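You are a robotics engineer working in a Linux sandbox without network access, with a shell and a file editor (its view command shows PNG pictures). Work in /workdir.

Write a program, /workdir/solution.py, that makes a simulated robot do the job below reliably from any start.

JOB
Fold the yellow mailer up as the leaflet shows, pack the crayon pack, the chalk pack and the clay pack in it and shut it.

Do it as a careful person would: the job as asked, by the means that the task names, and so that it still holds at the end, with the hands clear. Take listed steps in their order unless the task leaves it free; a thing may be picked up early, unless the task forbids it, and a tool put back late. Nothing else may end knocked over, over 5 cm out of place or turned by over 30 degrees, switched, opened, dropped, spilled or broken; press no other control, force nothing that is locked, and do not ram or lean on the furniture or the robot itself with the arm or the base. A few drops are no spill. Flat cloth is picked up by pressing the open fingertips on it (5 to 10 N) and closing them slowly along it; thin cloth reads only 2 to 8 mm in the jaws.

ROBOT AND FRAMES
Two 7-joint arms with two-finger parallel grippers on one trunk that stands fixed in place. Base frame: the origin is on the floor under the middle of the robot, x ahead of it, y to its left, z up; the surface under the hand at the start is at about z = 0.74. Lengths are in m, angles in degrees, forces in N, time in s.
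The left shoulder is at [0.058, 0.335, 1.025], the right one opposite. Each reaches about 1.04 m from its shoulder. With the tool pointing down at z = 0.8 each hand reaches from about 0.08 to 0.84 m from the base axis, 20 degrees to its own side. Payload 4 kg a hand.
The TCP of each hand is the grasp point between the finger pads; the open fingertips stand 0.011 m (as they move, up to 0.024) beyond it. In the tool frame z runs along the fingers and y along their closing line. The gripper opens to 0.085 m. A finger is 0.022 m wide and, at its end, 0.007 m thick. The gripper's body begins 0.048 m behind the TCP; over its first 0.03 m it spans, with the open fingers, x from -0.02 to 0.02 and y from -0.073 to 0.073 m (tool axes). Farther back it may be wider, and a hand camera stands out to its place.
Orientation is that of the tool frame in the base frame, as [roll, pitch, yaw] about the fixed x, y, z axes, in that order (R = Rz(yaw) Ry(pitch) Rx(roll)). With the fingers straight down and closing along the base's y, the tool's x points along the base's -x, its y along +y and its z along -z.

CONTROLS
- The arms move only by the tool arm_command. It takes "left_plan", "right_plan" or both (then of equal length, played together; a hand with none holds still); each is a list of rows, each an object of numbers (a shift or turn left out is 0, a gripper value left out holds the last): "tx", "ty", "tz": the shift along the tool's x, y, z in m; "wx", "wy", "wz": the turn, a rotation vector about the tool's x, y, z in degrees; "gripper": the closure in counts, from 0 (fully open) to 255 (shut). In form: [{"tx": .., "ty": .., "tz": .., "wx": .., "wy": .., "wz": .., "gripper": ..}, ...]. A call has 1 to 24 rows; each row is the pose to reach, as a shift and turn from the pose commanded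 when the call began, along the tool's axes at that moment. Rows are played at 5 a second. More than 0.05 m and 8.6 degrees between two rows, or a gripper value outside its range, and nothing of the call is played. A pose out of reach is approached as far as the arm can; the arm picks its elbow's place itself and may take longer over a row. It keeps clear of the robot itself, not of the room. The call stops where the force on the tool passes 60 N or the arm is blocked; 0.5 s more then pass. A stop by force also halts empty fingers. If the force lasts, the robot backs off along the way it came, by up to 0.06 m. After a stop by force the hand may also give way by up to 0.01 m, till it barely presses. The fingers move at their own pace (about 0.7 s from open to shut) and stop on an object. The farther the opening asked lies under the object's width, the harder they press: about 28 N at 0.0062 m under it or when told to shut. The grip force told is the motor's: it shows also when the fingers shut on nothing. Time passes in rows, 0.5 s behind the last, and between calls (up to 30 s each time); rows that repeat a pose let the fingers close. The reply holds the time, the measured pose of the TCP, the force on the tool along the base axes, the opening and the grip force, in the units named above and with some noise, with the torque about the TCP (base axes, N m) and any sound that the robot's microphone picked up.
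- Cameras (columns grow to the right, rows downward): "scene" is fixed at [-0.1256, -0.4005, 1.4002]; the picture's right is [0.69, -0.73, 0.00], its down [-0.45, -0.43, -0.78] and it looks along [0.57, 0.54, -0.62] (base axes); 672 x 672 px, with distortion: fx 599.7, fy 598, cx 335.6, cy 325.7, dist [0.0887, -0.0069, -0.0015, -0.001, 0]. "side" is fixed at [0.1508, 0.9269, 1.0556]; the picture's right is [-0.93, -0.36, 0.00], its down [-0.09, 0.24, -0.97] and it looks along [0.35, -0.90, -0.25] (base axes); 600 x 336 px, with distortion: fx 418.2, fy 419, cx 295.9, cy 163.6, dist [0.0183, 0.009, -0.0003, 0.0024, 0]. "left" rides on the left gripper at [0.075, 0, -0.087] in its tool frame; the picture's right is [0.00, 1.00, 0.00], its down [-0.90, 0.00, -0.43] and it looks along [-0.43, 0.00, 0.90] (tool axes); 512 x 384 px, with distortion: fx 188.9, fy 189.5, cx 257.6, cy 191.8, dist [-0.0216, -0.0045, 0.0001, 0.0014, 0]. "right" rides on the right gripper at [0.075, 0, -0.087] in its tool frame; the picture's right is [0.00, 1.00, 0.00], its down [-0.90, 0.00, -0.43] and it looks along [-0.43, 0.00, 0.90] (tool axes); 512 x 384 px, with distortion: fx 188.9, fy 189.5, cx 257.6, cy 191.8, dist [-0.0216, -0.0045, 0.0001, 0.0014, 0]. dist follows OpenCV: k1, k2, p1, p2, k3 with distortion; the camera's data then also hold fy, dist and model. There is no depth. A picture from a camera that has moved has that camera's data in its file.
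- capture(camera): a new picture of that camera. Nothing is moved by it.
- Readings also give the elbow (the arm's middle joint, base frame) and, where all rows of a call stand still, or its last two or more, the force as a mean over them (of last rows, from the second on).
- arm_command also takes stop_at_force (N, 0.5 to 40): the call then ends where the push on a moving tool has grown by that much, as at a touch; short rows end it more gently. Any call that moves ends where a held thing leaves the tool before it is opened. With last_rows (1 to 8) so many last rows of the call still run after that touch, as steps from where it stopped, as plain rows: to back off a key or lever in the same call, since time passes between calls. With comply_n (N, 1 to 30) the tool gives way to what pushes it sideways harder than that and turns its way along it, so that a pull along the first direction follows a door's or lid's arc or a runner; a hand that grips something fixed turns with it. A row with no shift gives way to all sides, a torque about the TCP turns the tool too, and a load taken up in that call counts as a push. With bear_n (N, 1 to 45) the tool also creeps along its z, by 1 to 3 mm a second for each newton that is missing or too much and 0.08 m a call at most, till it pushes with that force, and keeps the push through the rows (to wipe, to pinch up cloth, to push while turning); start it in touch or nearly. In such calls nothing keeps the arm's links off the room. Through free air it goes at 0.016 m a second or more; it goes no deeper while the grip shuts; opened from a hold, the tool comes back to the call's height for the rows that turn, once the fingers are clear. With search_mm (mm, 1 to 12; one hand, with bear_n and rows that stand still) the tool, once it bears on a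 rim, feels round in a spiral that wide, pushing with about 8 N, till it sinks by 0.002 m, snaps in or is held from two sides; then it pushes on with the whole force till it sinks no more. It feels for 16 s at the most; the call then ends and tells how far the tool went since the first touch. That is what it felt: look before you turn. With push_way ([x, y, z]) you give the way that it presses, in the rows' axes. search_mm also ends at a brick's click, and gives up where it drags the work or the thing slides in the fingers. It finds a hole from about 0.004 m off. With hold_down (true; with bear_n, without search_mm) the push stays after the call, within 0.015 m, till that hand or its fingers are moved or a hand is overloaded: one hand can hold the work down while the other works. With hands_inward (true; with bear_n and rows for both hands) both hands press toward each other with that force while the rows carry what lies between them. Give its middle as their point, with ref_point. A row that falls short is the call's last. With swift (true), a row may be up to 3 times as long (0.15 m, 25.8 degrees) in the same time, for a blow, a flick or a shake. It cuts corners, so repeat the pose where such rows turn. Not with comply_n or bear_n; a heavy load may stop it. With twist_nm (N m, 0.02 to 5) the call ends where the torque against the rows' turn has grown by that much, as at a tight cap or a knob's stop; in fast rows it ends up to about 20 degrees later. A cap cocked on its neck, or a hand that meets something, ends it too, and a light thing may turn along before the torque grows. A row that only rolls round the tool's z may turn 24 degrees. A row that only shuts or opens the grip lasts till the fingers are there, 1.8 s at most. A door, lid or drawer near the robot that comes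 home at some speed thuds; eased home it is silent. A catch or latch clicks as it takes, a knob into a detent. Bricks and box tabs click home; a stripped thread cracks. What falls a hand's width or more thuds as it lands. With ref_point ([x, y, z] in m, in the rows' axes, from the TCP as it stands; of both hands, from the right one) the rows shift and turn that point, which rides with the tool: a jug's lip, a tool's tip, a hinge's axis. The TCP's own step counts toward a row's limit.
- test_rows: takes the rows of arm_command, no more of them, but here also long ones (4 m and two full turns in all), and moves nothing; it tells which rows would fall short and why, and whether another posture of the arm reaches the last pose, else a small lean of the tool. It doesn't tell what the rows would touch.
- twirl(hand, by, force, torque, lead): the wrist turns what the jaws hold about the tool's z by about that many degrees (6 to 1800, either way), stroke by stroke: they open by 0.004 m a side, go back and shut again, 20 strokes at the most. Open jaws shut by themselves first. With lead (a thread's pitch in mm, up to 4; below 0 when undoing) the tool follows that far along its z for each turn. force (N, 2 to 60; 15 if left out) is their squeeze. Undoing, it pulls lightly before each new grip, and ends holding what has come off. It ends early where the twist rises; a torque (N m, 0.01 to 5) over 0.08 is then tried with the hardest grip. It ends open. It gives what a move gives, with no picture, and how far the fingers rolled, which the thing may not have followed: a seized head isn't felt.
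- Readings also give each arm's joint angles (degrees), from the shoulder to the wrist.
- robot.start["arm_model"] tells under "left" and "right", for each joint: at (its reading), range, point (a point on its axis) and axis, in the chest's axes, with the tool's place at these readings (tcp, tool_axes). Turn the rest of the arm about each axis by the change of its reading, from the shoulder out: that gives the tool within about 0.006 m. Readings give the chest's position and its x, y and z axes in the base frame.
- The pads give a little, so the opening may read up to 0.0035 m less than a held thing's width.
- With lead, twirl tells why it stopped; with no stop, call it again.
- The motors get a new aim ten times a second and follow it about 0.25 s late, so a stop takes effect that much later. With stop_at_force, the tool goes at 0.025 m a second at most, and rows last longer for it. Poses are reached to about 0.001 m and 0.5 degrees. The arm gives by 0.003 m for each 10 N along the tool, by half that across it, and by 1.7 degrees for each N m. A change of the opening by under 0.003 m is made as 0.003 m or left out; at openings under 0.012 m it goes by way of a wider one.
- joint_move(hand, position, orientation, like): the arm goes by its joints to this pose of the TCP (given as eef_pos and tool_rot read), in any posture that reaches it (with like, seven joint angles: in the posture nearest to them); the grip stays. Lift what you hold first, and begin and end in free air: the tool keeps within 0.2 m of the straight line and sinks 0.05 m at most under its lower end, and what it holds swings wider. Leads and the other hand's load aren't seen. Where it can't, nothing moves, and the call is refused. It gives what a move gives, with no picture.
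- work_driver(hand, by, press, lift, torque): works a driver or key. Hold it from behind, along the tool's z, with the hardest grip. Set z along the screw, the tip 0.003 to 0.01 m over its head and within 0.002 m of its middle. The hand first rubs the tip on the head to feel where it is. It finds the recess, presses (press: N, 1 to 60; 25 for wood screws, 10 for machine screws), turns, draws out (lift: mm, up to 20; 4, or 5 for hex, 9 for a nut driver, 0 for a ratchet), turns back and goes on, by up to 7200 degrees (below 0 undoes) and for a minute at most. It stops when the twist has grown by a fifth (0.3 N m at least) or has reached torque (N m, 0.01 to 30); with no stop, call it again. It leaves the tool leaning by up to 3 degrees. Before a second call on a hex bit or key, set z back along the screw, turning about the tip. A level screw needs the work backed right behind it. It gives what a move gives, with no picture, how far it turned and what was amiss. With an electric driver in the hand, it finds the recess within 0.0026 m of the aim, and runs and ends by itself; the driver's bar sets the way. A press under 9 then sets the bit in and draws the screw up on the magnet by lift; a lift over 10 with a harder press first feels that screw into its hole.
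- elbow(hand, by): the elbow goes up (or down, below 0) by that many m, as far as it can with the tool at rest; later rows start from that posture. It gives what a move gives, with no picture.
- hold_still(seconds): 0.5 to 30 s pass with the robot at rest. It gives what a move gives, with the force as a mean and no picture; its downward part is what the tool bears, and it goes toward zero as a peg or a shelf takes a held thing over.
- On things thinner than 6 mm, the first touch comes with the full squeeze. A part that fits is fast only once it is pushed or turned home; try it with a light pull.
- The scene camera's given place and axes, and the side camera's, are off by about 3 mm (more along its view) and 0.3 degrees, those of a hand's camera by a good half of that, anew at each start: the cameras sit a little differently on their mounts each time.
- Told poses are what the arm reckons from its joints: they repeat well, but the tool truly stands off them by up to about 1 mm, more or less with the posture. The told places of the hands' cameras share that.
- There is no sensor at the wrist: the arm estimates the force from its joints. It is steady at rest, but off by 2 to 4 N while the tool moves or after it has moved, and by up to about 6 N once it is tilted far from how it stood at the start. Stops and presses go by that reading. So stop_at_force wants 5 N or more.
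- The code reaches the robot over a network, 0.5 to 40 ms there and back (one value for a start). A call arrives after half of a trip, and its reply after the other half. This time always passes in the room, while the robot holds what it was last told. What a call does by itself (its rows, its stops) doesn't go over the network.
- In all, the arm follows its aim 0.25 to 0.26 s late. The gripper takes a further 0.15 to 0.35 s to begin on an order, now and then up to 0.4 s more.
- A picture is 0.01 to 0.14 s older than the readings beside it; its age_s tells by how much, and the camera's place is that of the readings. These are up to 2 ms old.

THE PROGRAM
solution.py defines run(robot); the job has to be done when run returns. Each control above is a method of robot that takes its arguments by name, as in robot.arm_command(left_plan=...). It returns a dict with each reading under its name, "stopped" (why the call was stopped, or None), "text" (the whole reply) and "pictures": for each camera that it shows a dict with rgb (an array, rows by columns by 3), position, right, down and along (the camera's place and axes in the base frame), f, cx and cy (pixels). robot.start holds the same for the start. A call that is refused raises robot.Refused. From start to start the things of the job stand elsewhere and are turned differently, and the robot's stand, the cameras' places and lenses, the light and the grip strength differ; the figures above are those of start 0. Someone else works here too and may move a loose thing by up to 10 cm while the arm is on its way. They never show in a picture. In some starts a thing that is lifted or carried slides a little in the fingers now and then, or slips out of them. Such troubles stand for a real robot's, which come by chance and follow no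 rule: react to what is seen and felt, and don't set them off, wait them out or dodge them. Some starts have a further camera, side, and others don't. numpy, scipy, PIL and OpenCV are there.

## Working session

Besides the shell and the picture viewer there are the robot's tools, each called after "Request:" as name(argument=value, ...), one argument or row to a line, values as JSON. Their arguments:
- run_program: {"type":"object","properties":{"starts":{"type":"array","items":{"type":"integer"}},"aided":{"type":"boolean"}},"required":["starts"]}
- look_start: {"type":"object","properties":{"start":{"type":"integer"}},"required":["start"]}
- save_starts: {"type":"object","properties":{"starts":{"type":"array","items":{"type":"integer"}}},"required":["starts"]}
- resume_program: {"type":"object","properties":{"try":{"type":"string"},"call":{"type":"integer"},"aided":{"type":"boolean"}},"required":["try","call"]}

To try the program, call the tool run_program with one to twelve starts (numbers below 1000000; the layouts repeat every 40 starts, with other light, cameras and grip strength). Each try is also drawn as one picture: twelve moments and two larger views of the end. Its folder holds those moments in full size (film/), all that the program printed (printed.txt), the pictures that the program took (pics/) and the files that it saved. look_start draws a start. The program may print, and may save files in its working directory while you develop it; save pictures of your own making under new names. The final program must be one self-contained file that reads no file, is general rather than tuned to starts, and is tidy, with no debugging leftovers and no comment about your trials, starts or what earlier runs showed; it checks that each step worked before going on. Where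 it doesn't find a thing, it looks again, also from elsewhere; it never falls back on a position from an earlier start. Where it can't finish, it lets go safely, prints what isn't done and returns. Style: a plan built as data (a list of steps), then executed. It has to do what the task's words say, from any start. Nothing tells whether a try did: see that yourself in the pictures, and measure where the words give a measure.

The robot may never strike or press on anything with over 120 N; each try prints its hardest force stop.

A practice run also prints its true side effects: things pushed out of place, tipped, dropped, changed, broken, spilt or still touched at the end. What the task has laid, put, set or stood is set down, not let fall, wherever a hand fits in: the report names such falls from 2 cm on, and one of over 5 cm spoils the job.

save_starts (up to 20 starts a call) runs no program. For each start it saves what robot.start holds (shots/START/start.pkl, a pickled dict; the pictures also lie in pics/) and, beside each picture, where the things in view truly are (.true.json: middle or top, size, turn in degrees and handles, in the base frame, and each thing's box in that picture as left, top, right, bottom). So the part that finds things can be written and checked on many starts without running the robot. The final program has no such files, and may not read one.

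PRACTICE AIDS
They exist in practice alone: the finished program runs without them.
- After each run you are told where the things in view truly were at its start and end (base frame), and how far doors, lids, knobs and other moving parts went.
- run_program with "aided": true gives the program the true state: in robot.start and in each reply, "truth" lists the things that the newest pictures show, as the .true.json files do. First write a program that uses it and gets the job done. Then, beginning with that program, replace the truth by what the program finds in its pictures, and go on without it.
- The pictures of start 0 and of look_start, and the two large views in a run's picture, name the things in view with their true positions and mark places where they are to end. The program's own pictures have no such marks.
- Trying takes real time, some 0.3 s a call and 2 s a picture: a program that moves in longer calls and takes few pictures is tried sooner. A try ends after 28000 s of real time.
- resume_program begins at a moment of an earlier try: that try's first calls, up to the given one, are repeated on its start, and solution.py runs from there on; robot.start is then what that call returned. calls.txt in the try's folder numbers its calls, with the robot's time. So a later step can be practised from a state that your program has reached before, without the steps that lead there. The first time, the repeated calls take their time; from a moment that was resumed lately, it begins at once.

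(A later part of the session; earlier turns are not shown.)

Request:
run_program(
  starts=[160,161,162,163,164,166,167,168,169,170,171,192],
)

```text
start 160: the program ran to its end; ended at 711 s after 485 calls; force stops 0; side effects: none; picture: runs/075_start160/film.png
truly, at the start (base frame, m): yellow mailer middle [0.352, 0.209, 0.741], turned -52.0 degrees; crayon pack middle [0.304, -0.157, 0.753], turned -74.0 degrees; yellow mailer inside top [0.355, 0.211, 0.743], turned -52.0 degrees; chalk pack middle [0.382, -0.14, 0.753], turned -83.0 degrees; clay pack middle [0.46, -0.123, 0.753], turned -75.0 degrees; yellow mailer right lid wing middle [0.538, 0.222, 0.741], turned to 0.0 degrees (shut 90.0, open 0.0); yellow mailer lid middle [0.475, 0.304, 0.741], turned to -0.0 degrees (shut 90.0, open 0.0); yellow mailer right back ear middle [0.481, 0.168, 0.741], turned to 0.0 degrees (shut 90.0, open 0.0); yellow mailer back wall middle [0.414, 0.257, 0.741], turned to -0.0 degrees (shut 90.0, open 0.0); green plug middle [0.477, -0.327, 0.746], turned -90.0 degrees; yellow mailer tuck flap middle [0.533, 0.349, 0.741], turned to -0.0 degrees (shut 90.0, open 0.0); green plug middle [0.477, -0.353, 0.746], turned -90.0 degrees; art goods tray middle [0.382, -0.14, 0.747], turned -78.0 degrees; yellow mailer right outer wall middle [0.427, 0.111, 0.741], turned to -0.0 degrees (shut 90.0, open 0.0); green lead middle [0.591, -0.34, 0.743]; yellow mailer right wall top middle [0.448, 0.086, 0.741], turned to -0.0 degrees (shut 90.0, open 0.0)
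truly, at the end (base frame, m): yellow mailer middle [0.464, 0.131, 0.741], turned -95.0 degrees; crayon pack middle [0.47, 0.178, 0.751], turned -4.0 degrees; yellow mailer inside top [0.468, 0.13, 0.743], turned -95.0 degrees; chalk pack middle [0.461, 0.08, 0.751], turned -6.0 degrees; clay pack middle [0.465, 0.13, 0.751], turned -4.0 degrees; yellow mailer right wall top middle [0.457, 0.041, 0.8], turned to 94.0 degrees (shut 90.0, open 0.0); yellow mailer left wall top middle [0.471, 0.221, 0.8], turned to 94.2 degrees (shut 90.0, open 0.0); yellow mailer right lid wing middle [0.459, 0.05, 0.777], turned to 93.2 degrees (shut 90.0, open 0.0); yellow mailer left lid wing middle [0.472, 0.211, 0.777], turned to 93.5 degrees (shut 90.0, open 0.0); yellow mailer right outer wall middle [0.457, 0.037, 0.771], turned to 89.6 degrees (shut 90.0, open 0.0); yellow mailer right front ear middle [0.429, 0.043, 0.77], turned to 89.4 degrees (shut 90.0, open 0.0); yellow mailer right inner wall middle [0.457, 0.044, 0.771], turned to 85.3 degrees (shut 90.0, open 0.0); yellow mailer left outer wall middle [0.472, 0.224, 0.771], turned to 89.6 degrees (shut 90.0, open 0.0); yellow mailer left front ear middle [0.443, 0.223, 0.77], turned to 89.4 degrees (shut 90.0, open 0.0); yellow mailer left inner wall middle [0.471, 0.217, 0.771], turned to 85.1 degrees (shut 90.0, open 0.0); yellow mailer right back ear middle [0.484, 0.039, 0.769], turned to 89.4 degrees (shut 90.0, open 0.0)
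truly, parts that move: yellow mailer right lid wing turns from 90 (shut) to 0 (open) degrees: 0 at the start, 0 to 172 on the way, 93.2 at the end; yellow mailer lid turns from 90 (shut) to 0 (open) degrees: -0 at the start, -12.3 to 91.5 on the way, 91.5 at the end; yellow mailer right back ear turns from 90 (shut) to 0 (open) degrees: 0 at the start, -15.4 to 172 on the way, 89.4 at the end; yellow mailer back wall turns from 90 (shut) to 0 (open) degrees: -0 at the start, -0 to 144.7 on the way, 91.3 at the end; yellow mailer tuck flap turns from 90 (shut) to 0 (open) degrees: -0 at the start, -0 to 124 on the way, 88.1 at the end; yellow mailer right outer wall turns from 90 (shut) to 0 (open) degrees: -0 at the start, -0.1 to 95.2 on the way, 89.6 at the end; yellow mailer right wall top turns from 90 (shut) to 0 (open) degrees: -0 at the start, -0 to 112.6 on the way, 94 at the end; yellow mailer left lid wing turns from 90 (shut) to 0 (open) degrees: 0 at the start, 0 to 172 on the way, 93.5 at the end
Done: lay the blank straight
Done: crease the right inner wall
Done: crease the left inner wall
Done: crease the tuck flap
Done: bring the front wall onto the table
Done: crease the front wall
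Done: fold the front wall up
Done: bring the tuck flap within reach
Done: fold the back wall up
Done: bring the sides within reach
Done: fold the right front ear in
Done: fold the right back ear in
Done: fold the left front ear in
Done: fold the left back ear in
Done: push the walls upright
Done: roll the right side over
Done: lock the right side
Done: roll the left side over
Done: lock the left side
Done: press the sides' tops flat
Done: turn the wrists back
Done: bring the box near the packs
Done: fold the right wing in
Done: fold the left wing in
Done: pack the crayon pack
Done: push the crayon pack aside
Done: pack the chalk pack
Done: push the chalk pack aside
Done: pack the clay pack
Done: turn the wrists back
Done: fold the tuck flap
Done: shut the lid

start 161: the program ran to its end; ended at 738 s after 489 calls; force stops 0; side effects: none; picture: runs/075_start161/film.png
truly, at the start (base frame, m): yellow mailer middle [0.352, 0.212, 0.741], turned -79.0 degrees; crayon pack middle [0.312, -0.167, 0.753], turned -78.0 degrees; yellow mailer inside top [0.356, 0.213, 0.743], turned -79.0 degrees; chalk pack middle [0.391, -0.156, 0.753], turned -87.0 degrees; clay pack middle [0.47, -0.144, 0.753], turned -79.0 degrees; yellow mailer lid middle [0.505, 0.242, 0.741], turned to -0.0 degrees (shut 90.0, open 0.0); yellow mailer back wall middle [0.43, 0.227, 0.741], turned to -0.0 degrees (shut 90.0, open 0.0); yellow mailer tuck flap middle [0.577, 0.256, 0.741], turned to -0.0 degrees (shut 90.0, open 0.0); yellow mailer right lid wing middle [0.525, 0.14, 0.741], turned to 0.0 degrees (shut 90.0, open 0.0); yellow mailer right back ear middle [0.449, 0.118, 0.741], turned to 0.0 degrees (shut 90.0, open 0.0); yellow mailer left lid wing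 middle [0.485, 0.343, 0.741], turned to 0.0 degrees (shut 90.0, open 0.0); yellow mailer left back ear middle [0.406, 0.336, 0.741], turned to 0.0 degrees (shut 90.0, open 0.0); art goods tray middle [0.391, -0.156, 0.747], turned -82.0 degrees; mailer leaflet middle [0.735, 0.21, 0.873], turned -93.0 degrees; green plug middle [0.477, -0.327, 0.746], turned -90.0 degrees; yellow mailer right outer wall middle [0.376, 0.091, 0.741], turned to -0.0 degrees (shut 90.0, open 0.0)
truly, at the end (base frame, m): yellow mailer middle [0.461, 0.133, 0.741], turned -95.0 degrees; crayon pack middle [0.468, 0.178, 0.751], turned -6.0 degrees; yellow mailer inside top [0.465, 0.132, 0.743], turned -95.0 degrees; chalk pack middle [0.456, 0.081, 0.751], turned -9.0 degrees; clay pack middle [0.463, 0.128, 0.751], turned -5.0 degrees; yellow mailer left wall top middle [0.468, 0.222, 0.8], turned to 94.2 degrees (shut 90.0, open 0.0); yellow mailer right wall top middle [0.453, 0.043, 0.8], turned to 94.3 degrees (shut 90.0, open 0.0); yellow mailer left lid wing middle [0.469, 0.213, 0.777], turned to 93.7 degrees (shut 90.0, open 0.0); yellow mailer right lid wing middle [0.455, 0.052, 0.777], turned to 93.3 degrees (shut 90.0, open 0.0); yellow mailer left outer wall middle [0.469, 0.226, 0.771], turned to 89.6 degrees (shut 90.0, open 0.0); yellow mailer right outer wall middle [0.453, 0.039, 0.771], turned to 89.6 degrees (shut 90.0, open 0.0); yellow mailer left inner wall middle [0.468, 0.219, 0.771], turned to 85.1 degrees (shut 90.0, open 0.0); yellow mailer left front ear middle [0.44, 0.225, 0.77], turned to 89.4 degrees (shut 90.0, open 0.0); yellow mailer right front ear middle [0.425, 0.045, 0.77], turned to 89.4 degrees (shut 90.0, open 0.0); yellow mailer right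 inner wall middle [0.453, 0.046, 0.771], turned to 85.0 degrees (shut 90.0, open 0.0); yellow mailer left back ear middle [0.495, 0.22, 0.769], turned to 89.4 degrees (shut 90.0, open 0.0)
truly, parts that move: yellow mailer lid turns from 90 (shut) to 0 (open) degrees: -0 at the start, -12.9 to 91.5 on the way, 91.5 at the end; yellow mailer back wall turns from 90 (shut) to 0 (open) degrees: -0 at the start, -0 to 144.9 on the way, 91.3 at the end; yellow mailer tuck flap turns from 90 (shut) to 0 (open) degrees: -0 at the start, -0 to 129.2 on the way, 88.1 at the end; yellow mailer right lid wing turns from 90 (shut) to 0 (open) degrees: 0 at the start, 0 to 172 on the way, 93.3 at the end; yellow mailer right back ear turns from 90 (shut) to 0 (open) degrees: 0 at the start, -16.2 to 172 on the way, 89.4 at the end; yellow mailer left lid wing turns from 90 (shut) to 0 (open) degrees: 0 at the start, 0 to 172 on the way, 93.7 at the end; yellow mailer left back ear turns from 90 (shut) to 0 (open) degrees: 0 at the start, -16.1 to 172 on the way, 89.4 at the end; yellow mailer right outer wall turns from 90 (shut) to 0 (open) degrees: -0 at the start, -0.1 to 97.2 on the way, 89.6 at the end
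Done: lay the blank straight
Done: crease the right inner wall
Done: crease the left inner wall
Done: crease the tuck flap
Done: bring the front wall onto the table
Done: crease the front wall
Done: fold the front wall up
Done: bring the tuck flap within reach
Done: fold the back wall up
Done: bring the sides within reach
Done: fold the right front ear in
Done: fold the right back ear in
Done: fold the left front ear in
Done: fold the left back ear in
Done: push the walls upright
Done: roll the right side over
Done: lock the right side
Done: roll the left side over
Done: lock the left side
Done: press the sides' tops flat
Done: turn the wrists back
Done: bring the box near the packs
Done: fold the right wing in
Done: fold the left wing in
Done: pack the crayon pack
Done: push the crayon pack aside
Done: pack the chalk pack
Done: push the chalk pack aside
Done: pack the clay pack
Done: turn the wrists back
Done: fold the tuck flap
Done: shut the lid

start 162: the program ran to its end; ended at 730 s after 479 calls; force stops 0; side effects: none; picture: runs/075_start162/film.png
truly, at the start (base frame, m): yellow mailer middle [0.329, 0.181, 0.741], turned -101.0 degrees; crayon pack middle [0.31, -0.171, 0.753], turned -71.0 degrees; yellow mailer inside top [0.333, 0.18, 0.743], turned -101.0 degrees; chalk pack middle [0.387, -0.151, 0.753], turned -80.0 degrees; clay pack middle [0.465, -0.131, 0.753], turned -72.0 degrees; yellow mailer left lid wing middle [0.502, 0.252, 0.741], turned to 0.0 degrees (shut 90.0, open 0.0); yellow mailer left back ear middle [0.427, 0.275, 0.741], turned to 0.0 degrees (shut 90.0, open 0.0); yellow mailer lid middle [0.481, 0.15, 0.741], turned to -0.0 degrees (shut 90.0, open 0.0); yellow mailer back wall middle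 [0.406, 0.165, 0.741], turned to -0.0 degrees (shut 90.0, open 0.0); yellow mailer left outer wall middle [0.353, 0.302, 0.741], turned to -0.0 degrees (shut 90.0, open 0.0); yellow mailer left wall top middle [0.36, 0.334, 0.741], turned to -0.0 degrees (shut 90.0, open 0.0); art goods tray middle [0.387, -0.151, 0.747], turned -75.0 degrees; yellow mailer left inner wall middle [0.366, 0.365, 0.741], turned to -0.0 degrees (shut 90.0, open 0.0); yellow mailer tuck flap middle [0.553, 0.136, 0.741], turned to -0.0 degrees (shut 90.0, open 0.0); mailer leaflet middle [0.725, 0.226, 0.873], turned -72.0 degrees; green plug middle [0.477, -0.327, 0.746], turned -90.0 degrees
truly, at the end (base frame, m): yellow mailer middle [0.466, 0.131, 0.741], turned -95.0 degrees; crayon pack middle [0.473, 0.18, 0.751], turned -11.0 degrees; yellow mailer inside top [0.47, 0.13, 0.743], turned -95.0 degrees; chalk pack middle [0.465, 0.081, 0.751], turned -1.0 degrees; clay pack middle [0.468, 0.131, 0.751], turned -6.0 degrees; yellow mailer left wall top middle [0.475, 0.221, 0.8], turned to 94.2 degrees (shut 90.0, open 0.0); yellow mailer right wall top middle [0.458, 0.041, 0.8], turned to 94.2 degrees (shut 90.0, open 0.0); yellow mailer left lid wing middle [0.475, 0.211, 0.777], turned to 93.6 degrees (shut 90.0, open 0.0); yellow mailer left outer wall middle [0.475, 0.224, 0.771], turned to 89.6 degrees (shut 90.0, open 0.0); yellow mailer right lid wing middle [0.46, 0.05, 0.777], turned to 93.1 degrees (shut 90.0, open 0.0); yellow mailer left front ear middle [0.447, 0.223, 0.77], turned to 89.4 degrees (shut 90.0, open 0.0); yellow mailer left inner wall middle [0.474, 0.217, 0.771], turned to 85.1 degrees (shut 90.0, open 0.0); yellow mailer right outer wall middle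 [0.457, 0.038, 0.771], turned to 89.6 degrees (shut 90.0, open 0.0); yellow mailer right front ear middle [0.43, 0.044, 0.77], turned to 89.4 degrees (shut 90.0, open 0.0); yellow mailer right inner wall middle [0.458, 0.045, 0.771], turned to 85.1 degrees (shut 90.0, open 0.0); yellow mailer left back ear middle [0.501, 0.218, 0.769], turned to 89.4 degrees (shut 90.0, open 0.0)
truly, parts that move: yellow mailer left lid wing turns from 90 (shut) to 0 (open) degrees: 0 at the start, 0 to 172 on the way, 93.6 at the end; yellow mailer left back ear turns from 90 (shut) to 0 (open) degrees: 0 at the start, -16.3 to 172 on the way, 89.4 at the end; yellow mailer lid turns from 90 (shut) to 0 (open) degrees: -0 at the start, -12.3 to 91.5 on the way, 91.5 at the end; yellow mailer back wall turns from 90 (shut) to 0 (open) degrees: -0 at the start, -0 to 145 on the way, 91.3 at the end; yellow mailer left outer wall turns from 90 (shut) to 0 (open) degrees: -0 at the start, -0.1 to 90.5 on the way, 89.6 at the end; yellow mailer left wall top turns from 90 (shut) to 0 (open) degrees: -0 at the start, -0 to 110.6 on the way, 94.2 at the end; yellow mailer left inner wall turns from 90 (shut) to 0 (open) degrees: -0 at the start, -0.1 to 109.9 on the way, 85.1 at the end; yellow mailer tuck flap turns from 90 (shut) to 0 (open) degrees: -0 at the start, -0 to 117.3 on the way, 88.1 at the end
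Done: lay the blank straight
Done: crease the right inner wall
Done: crease the left inner wall
Done: crease the tuck flap
Done: bring the front wall onto the table
Done: crease the front wall
Done: fold the front wall up
Done: bring the tuck flap within reach
Done: fold the back wall up
Done: bring the sides within reach
Done: fold the right front ear in
Done: fold the right back ear in
Done: fold the left front ear in
Done: fold the left back ear in
Done: push the walls upright
Done: roll the right side over
Done: lock the right side
Done: roll the left side over
Done: lock the left side
Done: press the sides' tops flat
Done: turn the wrists back
Done: bring the box near the packs
Done: fold the right wing in
Done: fold the left wing in
Done: pack the crayon pack
Done: push the crayon pack aside
Done: pack the chalk pack
Done: push the chalk pack aside
Done: pack the clay pack
Done: turn the wrists back
Done: fold the tuck flap
Done: shut the lid

start 163: the program ran to its end; ended at 713 s after 483 calls; force stops 0; side effects: none; picture: runs/075_start163/film.png
truly, at the start (base frame, m): yellow mailer middle [0.324, 0.184, 0.741], turned -85.0 degrees; crayon pack middle [0.308, -0.169, 0.753], turned -67.0 degrees; yellow mailer inside top [0.328, 0.184, 0.743], turned -85.0 degrees; chalk pack middle [0.383, -0.143, 0.753], turned -76.0 degrees; clay pack middle [0.459, -0.118, 0.753], turned -68.0 degrees; art goods tray middle [0.383, -0.143, 0.747], turned -71.0 degrees; yellow mailer back wall middle [0.403, 0.19, 0.741], turned to -0.0 degrees (shut 90.0, open 0.0); yellow mailer lid middle [0.479, 0.197, 0.741], turned to -0.0 degrees (shut 90.0, open 0.0); yellow mailer right back ear middle [0.411, 0.079, 0.741], turned to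 0.0 degrees (shut 90.0, open 0.0); yellow mailer right lid wing middle [0.488, 0.094, 0.741], turned to 0.0 degrees (shut 90.0, open 0.0); yellow mailer tuck flap middle [0.552, 0.203, 0.741], turned to -0.0 degrees (shut 90.0, open 0.0); yellow mailer left back ear middle [0.391, 0.301, 0.741], turned to 0.0 degrees (shut 90.0, open 0.0); yellow mailer left lid wing middle [0.47, 0.3, 0.741], turned to 0.0 degrees (shut 90.0, open 0.0); yellow mailer right outer wall middle [0.335, 0.061, 0.741], turned to -0.0 degrees (shut 90.0, open 0.0); yellow mailer right inner wall middle [0.34, -0.003, 0.741], turned to -0.0 degrees (shut 90.0, open 0.0); yellow mailer right wall top middle [0.338, 0.028, 0.741], turned to -0.0 degrees (shut 90.0, open 0.0)
truly, at the end (base frame, m): yellow mailer middle [0.465, 0.132, 0.741], turned -95.0 degrees; crayon pack middle [0.472, 0.179, 0.751], turned -7.0 degrees; yellow mailer inside top [0.469, 0.132, 0.743], turned -95.0 degrees; chalk pack middle [0.463, 0.081, 0.751], turned -8.0 degrees; clay pack middle [0.469, 0.129, 0.751], turned -5.0 degrees; yellow mailer left wall top middle [0.472, 0.222, 0.8], turned to 94.5 degrees (shut 90.0, open 0.0); yellow mailer right wall top middle [0.457, 0.043, 0.8], turned to 94.0 degrees (shut 90.0, open 0.0); yellow mailer left lid wing middle [0.473, 0.213, 0.777], turned to 93.6 degrees (shut 90.0, open 0.0); yellow mailer right lid wing middle [0.46, 0.052, 0.777], turned to 93.2 degrees (shut 90.0, open 0.0); yellow mailer left outer wall middle [0.472, 0.226, 0.771], turned to 89.6 degrees (shut 90.0, open 0.0); yellow mailer right outer wall middle [0.457, 0.039, 0.771], turned to 89.6 degrees (shut 90.0, open 0.0); yellow mailer left front ear middle [0.444, 0.225, 0.77],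 turned to 89.4 degrees (shut 90.0, open 0.0); yellow mailer left inner wall middle [0.472, 0.219, 0.771], turned to 84.8 degrees (shut 90.0, open 0.0); yellow mailer right front ear middle [0.429, 0.045, 0.77], turned to 89.4 degrees (shut 90.0, open 0.0); yellow mailer right inner wall middle [0.458, 0.046, 0.771], turned to 85.3 degrees (shut 90.0, open 0.0); yellow mailer left back ear middle [0.499, 0.22, 0.769], turned to 89.4 degrees (shut 90.0, open 0.0)
truly, parts that move: yellow mailer back wall turns from 90 (shut) to 0 (open) degrees: -0 at the start, -0 to 144.9 on the way, 91.3 at the end; yellow mailer lid turns from 90 (shut) to 0 (open) degrees: -0 at the start, -12.3 to 91.5 on the way, 91.5 at the end; yellow mailer right back ear turns from 90 (shut) to 0 (open) degrees: 0 at the start, -16.3 to 172 on the way, 89.4 at the end; yellow mailer right lid wing turns from 90 (shut) to 0 (open) degrees: 0 at the start, 0 to 172 on the way, 93.2 at the end; yellow mailer tuck flap turns from 90 (shut) to 0 (open) degrees: -0 at the start, -0 to 122.2 on the way, 88.1 at the end; yellow mailer left back ear turns from 90 (shut) to 0 (open) degrees: 0 at the start, -16.2 to 172 on the way, 89.4 at the end; yellow mailer left lid wing turns from 90 (shut) to 0 (open) degrees: 0 at the start, 0 to 172 on the way, 93.6 at the end; yellow mailer right outer wall turns from 90 (shut) to 0 (open) degrees: -0 at the start, -0.1 to 96 on the way, 89.6 at the end
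Done: lay the blank straight
Done: crease the right inner wall
Done: crease the left inner wall
Done: crease the tuck flap
Done: bring the front wall onto the table
Done: crease the front wall
Done: fold the front wall up
Done: bring the tuck flap within reach
Done: fold the back wall up
Done: bring the sides within reach
Done: fold the right front ear in
Done: fold the right back ear in
Done: fold the left front ear in
Done: fold the left back ear in
Done: push the walls upright
Done: roll the right side over
Done: lock the right side
Done: roll the left side over
Done: lock the left side
Done: press the sides' tops flat
Done: turn the wrists back
Done: bring the box near the packs
Done: fold the right wing in
Done: fold the left wing in
Done: pack the crayon pack
Done: push the crayon pack aside
Done: pack the chalk pack
Done: push the chalk pack aside
Done: pack the clay pack
Done: turn the wrists back
Done: fold the tuck flap
Done: shut the lid

start 164: the program ran to its end; ended at 739 s after 482 calls; force stops 0; side effects: none; picture: runs/075_start164/film.png
truly, at the start (base frame, m): yellow mailer middle [0.351, 0.32, 0.741], turned -83.0 degrees; crayon pack middle [0.348, -0.045, 0.753], turned -80.0 degrees; yellow mailer inside top [0.355, 0.32, 0.743], turned -83.0 degrees; chalk pack middle [0.428, -0.037, 0.753], turned -89.0 degrees; clay pack middle [0.507, -0.029, 0.753], turned -81.0 degrees; art goods tray middle [0.428, -0.037, 0.747], turned -84.0 degrees; yellow mailer right inner wall middle [0.375, 0.134, 0.741], turned to -0.0 degrees (shut 90.0, open 0.0); yellow mailer right wall top middle [0.371, 0.165, 0.741], turned to -0.0 degrees (shut 90.0, open 0.0); yellow mailer left lid wing middle [0.491, 0.443, 0.741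], turned to 0.0 degrees (shut 90.0, open 0.0); green plug middle [0.527, -0.227, 0.746], turned -90.0 degrees; yellow mailer left back ear middle [0.413, 0.44, 0.741], turned to 0.0 degrees (shut 90.0, open 0.0); green plug middle [0.527, -0.253, 0.746], turned -90.0 degrees; yellow mailer right outer wall middle [0.367, 0.198, 0.741], turned to -0.0 degrees (shut 90.0, open 0.0); yellow mailer right back ear middle [0.442, 0.22, 0.741], turned to 0.0 degrees (shut 90.0, open 0.0); yellow mailer lid middle [0.505, 0.34, 0.741], turned to -0.0 degrees (shut 90.0, open 0.0); yellow mailer tuck flap middle [0.578, 0.35, 0.741], turned to -0.0 degrees (shut 90.0, open 0.0)
truly, at the end (base frame, m): yellow mailer middle [0.468, 0.195, 0.741], turned -95.0 degrees; crayon pack middle [0.479, 0.243, 0.751], turned -10.0 degrees; yellow mailer inside top [0.472, 0.194, 0.743], turned -95.0 degrees; chalk pack middle [0.469, 0.147, 0.751], turned 0.0 degrees; clay pack middle [0.472, 0.197, 0.751], turned -6.0 degrees; yellow mailer left wall top middle [0.477, 0.285, 0.8], turned to 94.4 degrees (shut 90.0, open 0.0); yellow mailer right wall top middle [0.46, 0.105, 0.8], turned to 93.9 degrees (shut 90.0, open 0.0); yellow mailer left lid wing middle [0.477, 0.275, 0.777], turned to 93.5 degrees (shut 90.0, open 0.0); yellow mailer left outer wall middle [0.477, 0.288, 0.771], turned to 89.6 degrees (shut 90.0, open 0.0); yellow mailer left front ear middle [0.449, 0.287, 0.77], turned to 89.4 degrees (shut 90.0, open 0.0); yellow mailer right lid wing middle [0.463, 0.114, 0.777], turned to 93.4 degrees (shut 90.0, open 0.0); yellow mailer left inner wall middle [0.476, 0.281, 0.771], turned to 84.9 degrees (shut 90.0, open 0.0); yellow mailer right outer wall middle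 [0.46, 0.102, 0.771], turned to 89.6 degrees (shut 90.0, open 0.0); yellow mailer right front ear middle [0.432, 0.108, 0.77], turned to 89.4 degrees (shut 90.0, open 0.0); yellow mailer right inner wall middle [0.461, 0.109, 0.771], turned to 85.4 degrees (shut 90.0, open 0.0); yellow mailer left back ear middle [0.504, 0.282, 0.769], turned to 89.4 degrees (shut 90.0, open 0.0)
truly, parts that move: yellow mailer right inner wall turns from 90 (shut) to 0 (open) degrees: -0 at the start, -0.1 to 109.4 on the way, 85.4 at the end; yellow mailer right wall top turns from 90 (shut) to 0 (open) degrees: -0 at the start, -0 to 101.9 on the way, 93.9 at the end; yellow mailer left lid wing turns from 90 (shut) to 0 (open) degrees: 0 at the start, 0 to 172 on the way, 93.5 at the end; yellow mailer left back ear turns from 90 (shut) to 0 (open) degrees: 0 at the start, -16.3 to 172 on the way, 89.4 at the end; yellow mailer right outer wall turns from 90 (shut) to 0 (open) degrees: -0 at the start, -0.1 to 96.3 on the way, 89.6 at the end; yellow mailer right back ear turns from 90 (shut) to 0 (open) degrees: 0 at the start, -16.4 to 172 on the way, 89.4 at the end; yellow mailer lid turns from 90 (shut) to 0 (open) degrees: -0 at the start, -12.5 to 91.5 on the way, 91.5 at the end; yellow mailer tuck flap turns from 90 (shut) to 0 (open) degrees: -0 at the start, -0 to 120.8 on the way, 88.1 at the end
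Done: lay the blank straight
Done: crease the right inner wall
Done: crease the left inner wall
Done: crease the tuck flap
Done: bring the front wall onto the table
Done: crease the front wall
Done: fold the front wall up
Done: bring the tuck flap within reach
Done: fold the back wall up
Done: bring the sides within reach
Done: fold the right front ear in
Done: fold the right back ear in
Done: fold the left front ear in
Done: fold the left back ear in
Done: push the walls upright
Done: roll the right side over
Done: lock the right side
Done: roll the left side over
Done: lock the left side
Done: press the sides' tops flat
Done: turn the wrists back
Done: bring the box near the packs
Done: fold the right wing in
Done: fold the left wing in
Done: pack the crayon pack
Done: push the crayon pack aside
Done: pack the chalk pack
Done: push the chalk pack aside
Done: pack the clay pack
Done: turn the wrists back
Done: fold the tuck flap
Done: shut the lid

start 166: the program ran to its end; ended at 736 s after 477 calls; force stops 0; side effects: none; picture: runs/075_start166/film.png
truly, at the start (base frame, m): yellow mailer middle [0.347, 0.157, 0.741], turned -104.0 degrees; crayon pack middle [0.358, -0.146, 0.753], turned -78.0 degrees; yellow mailer inside top [0.351, 0.156, 0.743], turned -104.0 degrees; chalk pack middle [0.438, -0.135, 0.753], turned -87.0 degrees; clay pack middle [0.517, -0.123, 0.753], turned -79.0 degrees; yellow mailer left lid wing middle [0.522, 0.22, 0.741], turned to 0.0 degrees (shut 90.0, open 0.0); yellow mailer left back ear middle [0.448, 0.247, 0.741], turned to 0.0 degrees (shut 90.0, open 0.0); yellow mailer lid middle [0.498, 0.12, 0.741], turned to -0.0 degrees (shut 90.0, open 0.0); yellow mailer back wall middle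 [0.423, 0.138, 0.741], turned to -0.0 degrees (shut 90.0, open 0.0); mailer leaflet middle [0.73, 0.152, 0.873], turned -97.0 degrees; yellow mailer tuck flap middle [0.569, 0.103, 0.741], turned to -0.0 degrees (shut 90.0, open 0.0); yellow mailer left outer wall middle [0.376, 0.276, 0.741], turned to -0.0 degrees (shut 90.0, open 0.0); green plug middle [0.477, -0.327, 0.746], turned -90.0 degrees; art goods tray middle [0.438, -0.135, 0.747], turned -82.0 degrees; yellow mailer left wall top middle [0.384, 0.308, 0.741], turned to -0.0 degrees (shut 90.0, open 0.0); green plug middle [0.477, -0.353, 0.746], turned -90.0 degrees
truly, at the end (base frame, m): yellow mailer middle [0.465, 0.131, 0.741], turned -95.0 degrees; crayon pack middle [0.473, 0.182, 0.751], turned -10.0 degrees; yellow mailer inside top [0.469, 0.131, 0.743], turned -95.0 degrees; chalk pack middle [0.465, 0.084, 0.751], turned 2.0 degrees; clay pack middle [0.467, 0.135, 0.751], turned -6.0 degrees; yellow mailer left wall top middle [0.473, 0.221, 0.8], turned to 94.3 degrees (shut 90.0, open 0.0); yellow mailer right wall top middle [0.456, 0.042, 0.8], turned to 94.0 degrees (shut 90.0, open 0.0); yellow mailer left lid wing middle [0.474, 0.212, 0.777], turned to 93.7 degrees (shut 90.0, open 0.0); yellow mailer right lid wing middle [0.459, 0.051, 0.777], turned to 93.6 degrees (shut 90.0, open 0.0); yellow mailer left outer wall middle [0.474, 0.225, 0.771], turned to 89.6 degrees (shut 90.0, open 0.0); yellow mailer left front ear middle [0.445, 0.224, 0.77], turned to 89.4 degrees (shut 90.0, open 0.0); yellow mailer left inner wall middle [0.473, 0.217, 0.771], turned to 85.0 degrees (shut 90.0, open 0.0); yellow mailer right outer wall middle [0.456, 0.038, 0.771], turned to 89.6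 degrees (shut 90.0, open 0.0); yellow mailer right front ear middle [0.428, 0.044, 0.77], turned to 89.4 degrees (shut 90.0, open 0.0); yellow mailer right inner wall middle [0.457, 0.045, 0.771], turned to 85.3 degrees (shut 90.0, open 0.0); yellow mailer left back ear middle [0.5, 0.219, 0.769], turned to 89.4 degrees (shut 90.0, open 0.0)
truly, parts that move: yellow mailer left lid wing turns from 90 (shut) to 0 (open) degrees: 0 at the start, 0 to 172 on the way, 93.7 at the end; yellow mailer left back ear turns from 90 (shut) to 0 (open) degrees: 0 at the start, -16.5 to 172 on the way, 89.4 at the end; yellow mailer lid turns from 90 (shut) to 0 (open) degrees: -0 at the start, -12.1 to 91.5 on the way, 91.5 at the end; yellow mailer back wall turns from 90 (shut) to 0 (open) degrees: -0 at the start, -0 to 145.1 on the way, 91.3 at the end; yellow mailer tuck flap turns from 90 (shut) to 0 (open) degrees: -0 at the start, -0 to 120.2 on the way, 88.1 at the end; yellow mailer left outer wall turns from 90 (shut) to 0 (open) degrees: -0 at the start, -0.1 to 90.4 on the way, 89.6 at the end; yellow mailer left wall top turns from 90 (shut) to 0 (open) degrees: -0 at the start, -0 to 111.7 on the way, 94.3 at the end; yellow mailer left inner wall turns from 90 (shut) to 0 (open) degrees: -0 at the start, -0.1 to 109 on the way, 85 at the end
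Done: lay the blank straight
Done: crease the right inner wall
Done: crease the left inner wall
Done: crease the tuck flap
Done: bring the front wall onto the table
Done: crease the front wall
Done: fold the front wall up
Done: bring the tuck flap within reach
Done: fold the back wall up
Done: bring the sides within reach
Done: fold the right front ear in
Done: fold the right back ear in
Done: fold the left front ear in
Done: fold the left back ear in
Done: push the walls upright
Done: roll the right side over
Done: lock the right side
Done: roll the left side over
Done: lock the left side
Done: press the sides' tops flat
Done: turn the wrists back
Done: bring the box near the packs
Done: fold the right wing in
Done: fold the left wing in
Done: pack the crayon pack
Done: push the crayon pack aside
Done: pack the chalk pack
Done: push the chalk pack aside
Done: pack the clay pack
Done: turn the wrists back
Done: fold the tuck flap
Done: shut the lid

start 167: the program ran to its end; ended at 761 s after 493 calls; force stops 0; side effects: none; picture: runs/075_start167/film.png
truly, at the start (base frame, m): yellow mailer middle [0.344, 0.183, 0.741], turned -56.0 degrees; crayon pack middle [0.287, -0.154, 0.753], turned -90.0 degrees; yellow mailer inside top [0.348, 0.185, 0.743], turned -56.0 degrees; chalk pack middle [0.367, -0.159, 0.753], turned -99.0 degrees; clay pack middle [0.447, -0.164, 0.753], turned -91.0 degrees; yellow mailer tuck flap middle [0.533, 0.312, 0.741], turned to -0.0 degrees (shut 90.0, open 0.0); yellow mailer lid middle [0.473, 0.27, 0.741], turned to -0.0 degrees (shut 90.0, open 0.0); yellow mailer right lid wing middle [0.531, 0.185, 0.741], turned to 0.0 degrees (shut 90.0, open 0.0); green plug middle [0.477, -0.327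, 0.746], turned -90.0 degrees; yellow mailer left lid wing middle [0.414, 0.356, 0.741], turned to 0.0 degrees (shut 90.0, open 0.0); yellow mailer back wall middle [0.409, 0.227, 0.741], turned to -0.0 degrees (shut 90.0, open 0.0); mailer leaflet middle [0.742, 0.127, 0.873], turned -76.0 degrees; green plug middle [0.477, -0.353, 0.746], turned -90.0 degrees; art goods tray middle [0.367, -0.159, 0.747], turned -94.0 degrees; yellow mailer right back ear middle [0.471, 0.134, 0.741], turned to 0.0 degrees (shut 90.0, open 0.0); green lead middle [0.591, -0.34, 0.743]
truly, at the end (base frame, m): yellow mailer middle [0.463, 0.134, 0.741], turned -94.0 degrees; crayon pack middle [0.467, 0.181, 0.751], turned -6.0 degrees; yellow mailer inside top [0.467, 0.134, 0.743], turned -94.0 degrees; chalk pack middle [0.457, 0.083, 0.751], turned -6.0 degrees; clay pack middle [0.46, 0.131, 0.751], turned -5.0 degrees; yellow mailer left wall top middle [0.47, 0.224, 0.8], turned to 94.3 degrees (shut 90.0, open 0.0); yellow mailer right wall top middle [0.456, 0.044, 0.8], turned to 94.0 degrees (shut 90.0, open 0.0); yellow mailer left lid wing middle [0.47, 0.214, 0.777], turned to 93.6 degrees (shut 90.0, open 0.0); yellow mailer right lid wing middle [0.458, 0.053, 0.777], turned to 93.3 degrees (shut 90.0, open 0.0); yellow mailer left outer wall middle [0.47, 0.227, 0.771], turned to 89.6 degrees (shut 90.0, open 0.0); yellow mailer left front ear middle [0.441, 0.226, 0.77], turned to 89.4 degrees (shut 90.0, open 0.0); yellow mailer right outer wall middle [0.455, 0.041, 0.771], turned to 89.6 degrees (shut 90.0, open 0.0); yellow mailer left inner wall middle [0.469, 0.22, 0.771], turned to 85.0 degrees (shut 90.0, open 0.0); yellow mailer right front ear middle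 [0.428, 0.046, 0.77], turned to 89.4 degrees (shut 90.0, open 0.0); yellow mailer right inner wall middle [0.456, 0.048, 0.771], turned to 85.3 degrees (shut 90.0, open 0.0); yellow mailer left back ear middle [0.497, 0.222, 0.769], turned to 89.4 degrees (shut 90.0, open 0.0)
truly, parts that move: yellow mailer tuck flap turns from 90 (shut) to 0 (open) degrees: -0 at the start, -0 to 120.2 on the way, 88.1 at the end; yellow mailer lid turns from 90 (shut) to 0 (open) degrees: -0 at the start, -11.6 to 91.5 on the way, 91.5 at the end; yellow mailer right lid wing turns from 90 (shut) to 0 (open) degrees: 0 at the start, 0 to 172 on the way, 93.3 at the end; yellow mailer left lid wing turns from 90 (shut) to 0 (open) degrees: 0 at the start, 0 to 172 on the way, 93.6 at the end; yellow mailer back wall turns from 90 (shut) to 0 (open) degrees: -0 at the start, -0 to 144.8 on the way, 91.3 at the end; yellow mailer right back ear turns from 90 (shut) to 0 (open) degrees: 0 at the start, -15.8 to 172 on the way, 89.4 at the end; yellow mailer left back ear turns from 90 (shut) to 0 (open) degrees: 0 at the start, -15.7 to 172 on the way, 89.4 at the end; yellow mailer right inner wall turns from 90 (shut) to 0 (open) degrees: -0 at the start, -7.5 to 109.1 on the way, 85.3 at the end
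Done: lay the blank straight
Done: crease the right inner wall
Done: crease the left inner wall
Done: crease the tuck flap
Done: bring the front wall onto the table
Done: crease the front wall
Done: fold the front wall up
Done: bring the tuck flap within reach
Done: fold the back wall up
Done: bring the sides within reach
Done: fold the right front ear in
Done: fold the right back ear in
Done: fold the left front ear in
Done: fold the left back ear in
Done: push the walls upright
Done: roll the right side over
Done: lock the right side
Done: roll the left side over
Done: lock the left side
Done: press the sides' tops flat
Done: turn the wrists back
Done: bring the box near the packs
Done: fold the right wing in
Done: fold the left wing in
Done: pack the crayon pack
Done: push the crayon pack aside
Done: pack the chalk pack
Done: push the chalk pack aside
Done: pack the clay pack
Done: turn the wrists back
Done: fold the tuck flap
Done: shut the lid

start 168: the program ran to its end; ended at 727 s after 472 calls; force stops 0; side effects: none; picture: runs/075_start168/film.png
truly, at the start (base frame, m): yellow mailer middle [0.336, 0.179, 0.741], turned -120.0 degrees; crayon pack middle [0.299, -0.171, 0.753], turned -73.0 degrees; yellow mailer inside top [0.339, 0.177, 0.743], turned -120.0 degrees; chalk pack middle [0.377, -0.154, 0.753], turned -82.0 degrees; clay pack middle [0.455, -0.136, 0.753], turned -74.0 degrees; green plug middle [0.477, -0.327, 0.746], turned -90.0 degrees; green plug middle [0.477, -0.353, 0.746], turned -90.0 degrees; blue plug middle [0.477, -0.387, 0.746], turned -90.0 degrees; art goods tray middle [0.377, -0.154, 0.747], turned -77.0 degrees; green lead middle [0.591, -0.34, 0.743]; blue plug middle [0.477, -0.413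, 0.746], turned -90.0 degrees; blue lead middle [0.591, -0.4, 0.743]; yellow mailer left back ear middle [0.457, 0.237, 0.741], turned to 0.0 degrees (shut 90.0, open 0.0); yellow mailer left lid wing middle [0.522, 0.192, 0.741], turned to 0.0 degrees (shut 90.0, open 0.0); yellow mailer left outer wall middle [0.396, 0.286, 0.741], turned to -0.0 degrees (shut 90.0, open 0.0); yellow mailer left wall top middle [0.412, 0.314, 0.741], turned to -0.0 degrees (shut 90.0, open 0.0)
truly, at the end (base frame, m): yellow mailer middle [0.465, 0.132, 0.741], turned -95.0 degrees; crayon pack middle [0.474, 0.178, 0.751], turned -10.0 degrees; yellow mailer inside top [0.469, 0.132, 0.743], turned -95.0 degrees; chalk pack middle [0.465, 0.08, 0.751], turned 2.0 degrees; clay pack middle [0.467, 0.129, 0.751], turned -5.0 degrees; yellow mailer left wall top middle [0.472, 0.222, 0.8], turned to 94.3 degrees (shut 90.0, open 0.0); yellow mailer right wall top middle [0.458, 0.042, 0.8], turned to 94.0 degrees (shut 90.0, open 0.0); yellow mailer left lid wing middle [0.473, 0.213, 0.777], turned to 93.6 degrees (shut 90.0, open 0.0); yellow mailer right lid wing middle [0.46, 0.052, 0.777], turned to 93.3 degrees (shut 90.0, open 0.0); yellow mailer left outer wall middle [0.473, 0.226, 0.771], turned to 89.6 degrees (shut 90.0, open 0.0); yellow mailer left front ear middle [0.444, 0.224, 0.77], turned to 89.4 degrees (shut 90.0, open 0.0); yellow mailer right outer wall middle [0.458, 0.039, 0.771], turned to 89.6 degrees (shut 90.0, open 0.0); yellow mailer left inner wall middle [0.472, 0.218, 0.771], turned to 85.0 degrees (shut 90.0, open 0.0); yellow mailer right front ear middle [0.43, 0.045, 0.77], turned to 89.4 degrees (shut 90.0, open 0.0); yellow mailer right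 inner wall middle [0.458, 0.046, 0.771], turned to 85.3 degrees (shut 90.0, open 0.0); yellow mailer left back ear middle [0.499, 0.22, 0.769], turned to 89.4 degrees (shut 90.0, open 0.0)
truly, parts that move: yellow mailer left back ear turns from 90 (shut) to 0 (open) degrees: 0 at the start, -14.8 to 172 on the way, 89.4 at the end; yellow mailer left lid wing turns from 90 (shut) to 0 (open) degrees: 0 at the start, 0 to 172 on the way, 93.6 at the end; yellow mailer left outer wall turns from 90 (shut) to 0 (open) degrees: -0 at the start, -0.1 to 90.5 on the way, 89.6 at the end; yellow mailer left wall top turns from 90 (shut) to 0 (open) degrees: -0 at the start, -0 to 109.5 on the way, 94.3 at the end; yellow mailer left inner wall turns from 90 (shut) to 0 (open) degrees: -0 at the start, -0.1 to 98.7 on the way, 85 at the end; yellow mailer left front ear turns from 90 (shut) to 0 (open) degrees: -0 at the start, -25 to 172 on the way, 89.4 at the end; yellow mailer back wall turns from 90 (shut) to 0 (open) degrees: -0 at the start, -0 to 144.5 on the way, 91.3 at the end; yellow mailer right lid wing turns from 90 (shut) to 0 (open) degrees: 0 at the start, 0 to 172 on the way, 93.3 at the end
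Done: lay the blank straight
Done: crease the right inner wall
Done: crease the left inner wall
Done: crease the tuck flap
Done: bring the front wall onto the table
Done: crease the front wall
Done: fold the front wall up
Done: bring the tuck flap within reach
Done: fold the back wall up
Done: bring the sides within reach
Done: fold the right front ear in
Done: fold the right back ear in
Done: fold the left front ear in
Done: fold the left back ear in
Done: push the walls upright
Done: roll the right side over
Done: lock the right side
Done: roll the left side over
Done: lock the left side
Done: press the sides' tops flat
Done: turn the wrists back
Done: bring the box near the packs
Done: fold the right wing in
Done: fold the left wing in
Done: pack the crayon pack
Done: push the crayon pack aside
Done: pack the chalk pack
Done: push the chalk pack aside
Done: pack the clay pack
Done: turn the wrists back
Done: fold the tuck flap
Done: shut the lid

start 169: the program ran to its end; ended at 773 s after 497 calls; force stops 0; side effects: none; picture: runs/075_start169/film.png
truly, at the start (base frame, m): yellow mailer middle [0.391, 0.214, 0.741], turned -124.0 degrees; crayon pack middle [0.373, -0.167, 0.753], turned -78.0 degrees; yellow mailer inside top [0.394, 0.212, 0.743], turned -124.0 degrees; chalk pack middle [0.453, -0.155, 0.753], turned -87.0 degrees; clay pack middle [0.532, -0.144, 0.753], turned -79.0 degrees; yellow mailer left inner wall middle [0.496, 0.37, 0.741], turned to -0.0 degrees (shut 90.0, open 0.0); yellow mailer left wall top middle [0.478, 0.344, 0.741], turned to -0.0 degrees (shut 90.0, open 0.0); yellow mailer left back ear middle [0.517, 0.264, 0.741], turned to 0.0 degrees (shut 90.0, open 0.0); yellow mailer left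 outer wall middle [0.46, 0.316, 0.741], turned to -0.0 degrees (shut 90.0, open 0.0); art goods tray middle [0.453, -0.155, 0.747], turned -82.0 degrees; yellow mailer left lid wing middle [0.578, 0.213, 0.741], turned to 0.0 degrees (shut 90.0, open 0.0); green plug middle [0.527, -0.327, 0.746], turned -90.0 degrees; yellow mailer left front ear middle [0.389, 0.35, 0.741], turned to -0.0 degrees (shut 90.0, open 0.0); green plug middle [0.527, -0.353, 0.746], turned -90.0 degrees; yellow mailer back wall middle [0.456, 0.17, 0.741], turned to -0.0 degrees (shut 90.0, open 0.0); blue plug middle [0.527, -0.387, 0.746], turned -90.0 degrees
truly, at the end (base frame, m): yellow mailer middle [0.466, 0.134, 0.741], turned -95.0 degrees; crayon pack middle [0.473, 0.184, 0.751], turned -6.0 degrees; yellow mailer inside top [0.47, 0.134, 0.743], turned -95.0 degrees; chalk pack middle [0.461, 0.084, 0.751], turned -8.0 degrees; clay pack middle [0.467, 0.134, 0.751], turned -7.0 degrees; yellow mailer left wall top middle [0.474, 0.224, 0.8], turned to 94.3 degrees (shut 90.0, open 0.0); yellow mailer right wall top middle [0.457, 0.044, 0.8], turned to 93.9 degrees (shut 90.0, open 0.0); yellow mailer left lid wing middle [0.475, 0.214, 0.777], turned to 93.6 degrees (shut 90.0, open 0.0); yellow mailer right lid wing middle [0.459, 0.053, 0.777], turned to 93.0 degrees (shut 90.0, open 0.0); yellow mailer left outer wall middle [0.475, 0.227, 0.771], turned to 89.6 degrees (shut 90.0, open 0.0); yellow mailer left front ear middle [0.446, 0.226, 0.77], turned to 89.4 degrees (shut 90.0, open 0.0); yellow mailer right outer wall middle [0.457, 0.041, 0.771], turned to 89.6 degrees (shut 90.0, open 0.0); yellow mailer left inner wall middle [0.474, 0.22, 0.771], turned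 to 85.0 degrees (shut 90.0, open 0.0); yellow mailer right front ear middle [0.429, 0.047, 0.77], turned to 89.4 degrees (shut 90.0, open 0.0); yellow mailer right inner wall middle [0.458, 0.048, 0.771], turned to 85.4 degrees (shut 90.0, open 0.0); yellow mailer left back ear middle [0.501, 0.221, 0.769], turned to 89.4 degrees (shut 90.0, open 0.0)
truly, parts that move: yellow mailer left inner wall turns from 90 (shut) to 0 (open) degrees: -0 at the start, -0.1 to 109.5 on the way, 85 at the end; yellow mailer left wall top turns from 90 (shut) to 0 (open) degrees: -0 at the start, -0 to 112.7 on the way, 94.3 at the end; yellow mailer left back ear turns from 90 (shut) to 0 (open) degrees: 0 at the start, -17.2 to 172 on the way, 89.4 at the end; yellow mailer left outer wall turns from 90 (shut) to 0 (open) degrees: -0 at the start, -0.1 to 90.4 on the way, 89.6 at the end; yellow mailer left lid wing turns from 90 (shut) to 0 (open) degrees: 0 at the start, 0 to 172 on the way, 93.6 at the end; yellow mailer left front ear turns from 90 (shut) to 0 (open) degrees: -0 at the start, -25.1 to 172 on the way, 89.4 at the end; yellow mailer back wall turns from 90 (shut) to 0 (open) degrees: -0 at the start, -0 to 145.4 on the way, 91.3 at the end; yellow mailer front wall turns from 90 (shut) to 0 (open) degrees: 0 at the start, 0 to 146.4 on the way, 89.1 at the end
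Done: lay the blank straight
Done: crease the right inner wall
Done: crease the left inner wall
Done: crease the tuck flap
Done: bring the front wall onto the table
Done: crease the front wall
Done: fold the front wall up
Done: bring the tuck flap within reach
Done: fold the back wall up
Done: bring the sides within reach
Done: fold the right front ear in
Done: fold the right back ear in
Done: fold the left front ear in
Done: fold the left back ear in
Done: push the walls upright
Done: roll the right side over
Done: lock the right side
Done: roll the left side over
Done: lock the left side
Done: press the sides' tops flat
Done: turn the wrists back
Done: bring the box near the packs
Done: fold the right wing in
Done: fold the left wing in
Done: pack the crayon pack
Done: push the crayon pack aside
Done: pack the chalk pack
Done: push the chalk pack aside
Done: pack the clay pack
Done: turn the wrists back
Done: fold the tuck flap
Done: shut the lid

start 170: the program ran to its end; ended at 724 s after 462 calls; force stops 0; side effects: none; picture: runs/075_start170/film.png
truly, at the start (base frame, m): yellow mailer middle [0.401, 0.163, 0.741], turned -117.0 degrees; crayon pack middle [0.406, -0.168, 0.753], turned -82.0 degrees; yellow mailer inside top [0.405, 0.161, 0.743], turned -117.0 degrees; chalk pack middle [0.486, -0.163, 0.753], turned -91.0 degrees; clay pack middle [0.566, -0.158, 0.753], turned -83.0 degrees; yellow mailer left outer wall middle [0.457, 0.273, 0.741], turned to -0.0 degrees (shut 90.0, open 0.0); yellow mailer left back ear middle [0.52, 0.227, 0.741], turned to 0.0 degrees (shut 90.0, open 0.0); yellow mailer left wall top middle [0.472, 0.302, 0.741], turned to -0.0 degrees (shut 90.0, open 0.0); yellow mailer left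 inner wall middle [0.486, 0.33, 0.741], turned to -0.0 degrees (shut 90.0, open 0.0); yellow mailer left front ear middle [0.383, 0.297, 0.741], turned to -0.0 degrees (shut 90.0, open 0.0); yellow mailer left lid wing middle [0.587, 0.185, 0.741], turned to 0.0 degrees (shut 90.0, open 0.0); yellow mailer back wall middle [0.472, 0.127, 0.741], turned to -0.0 degrees (shut 90.0, open 0.0); yellow mailer front wall middle [0.331, 0.198, 0.741], turned to 0.0 degrees (shut 90.0, open 0.0); yellow mailer lid middle [0.54, 0.093, 0.741], turned to -0.0 degrees (shut 90.0, open 0.0); art goods tray middle [0.486, -0.163, 0.747], turned -86.0 degrees; yellow mailer tuck flap middle [0.605, 0.06, 0.741], turned to -0.0 degrees (shut 90.0, open 0.0)
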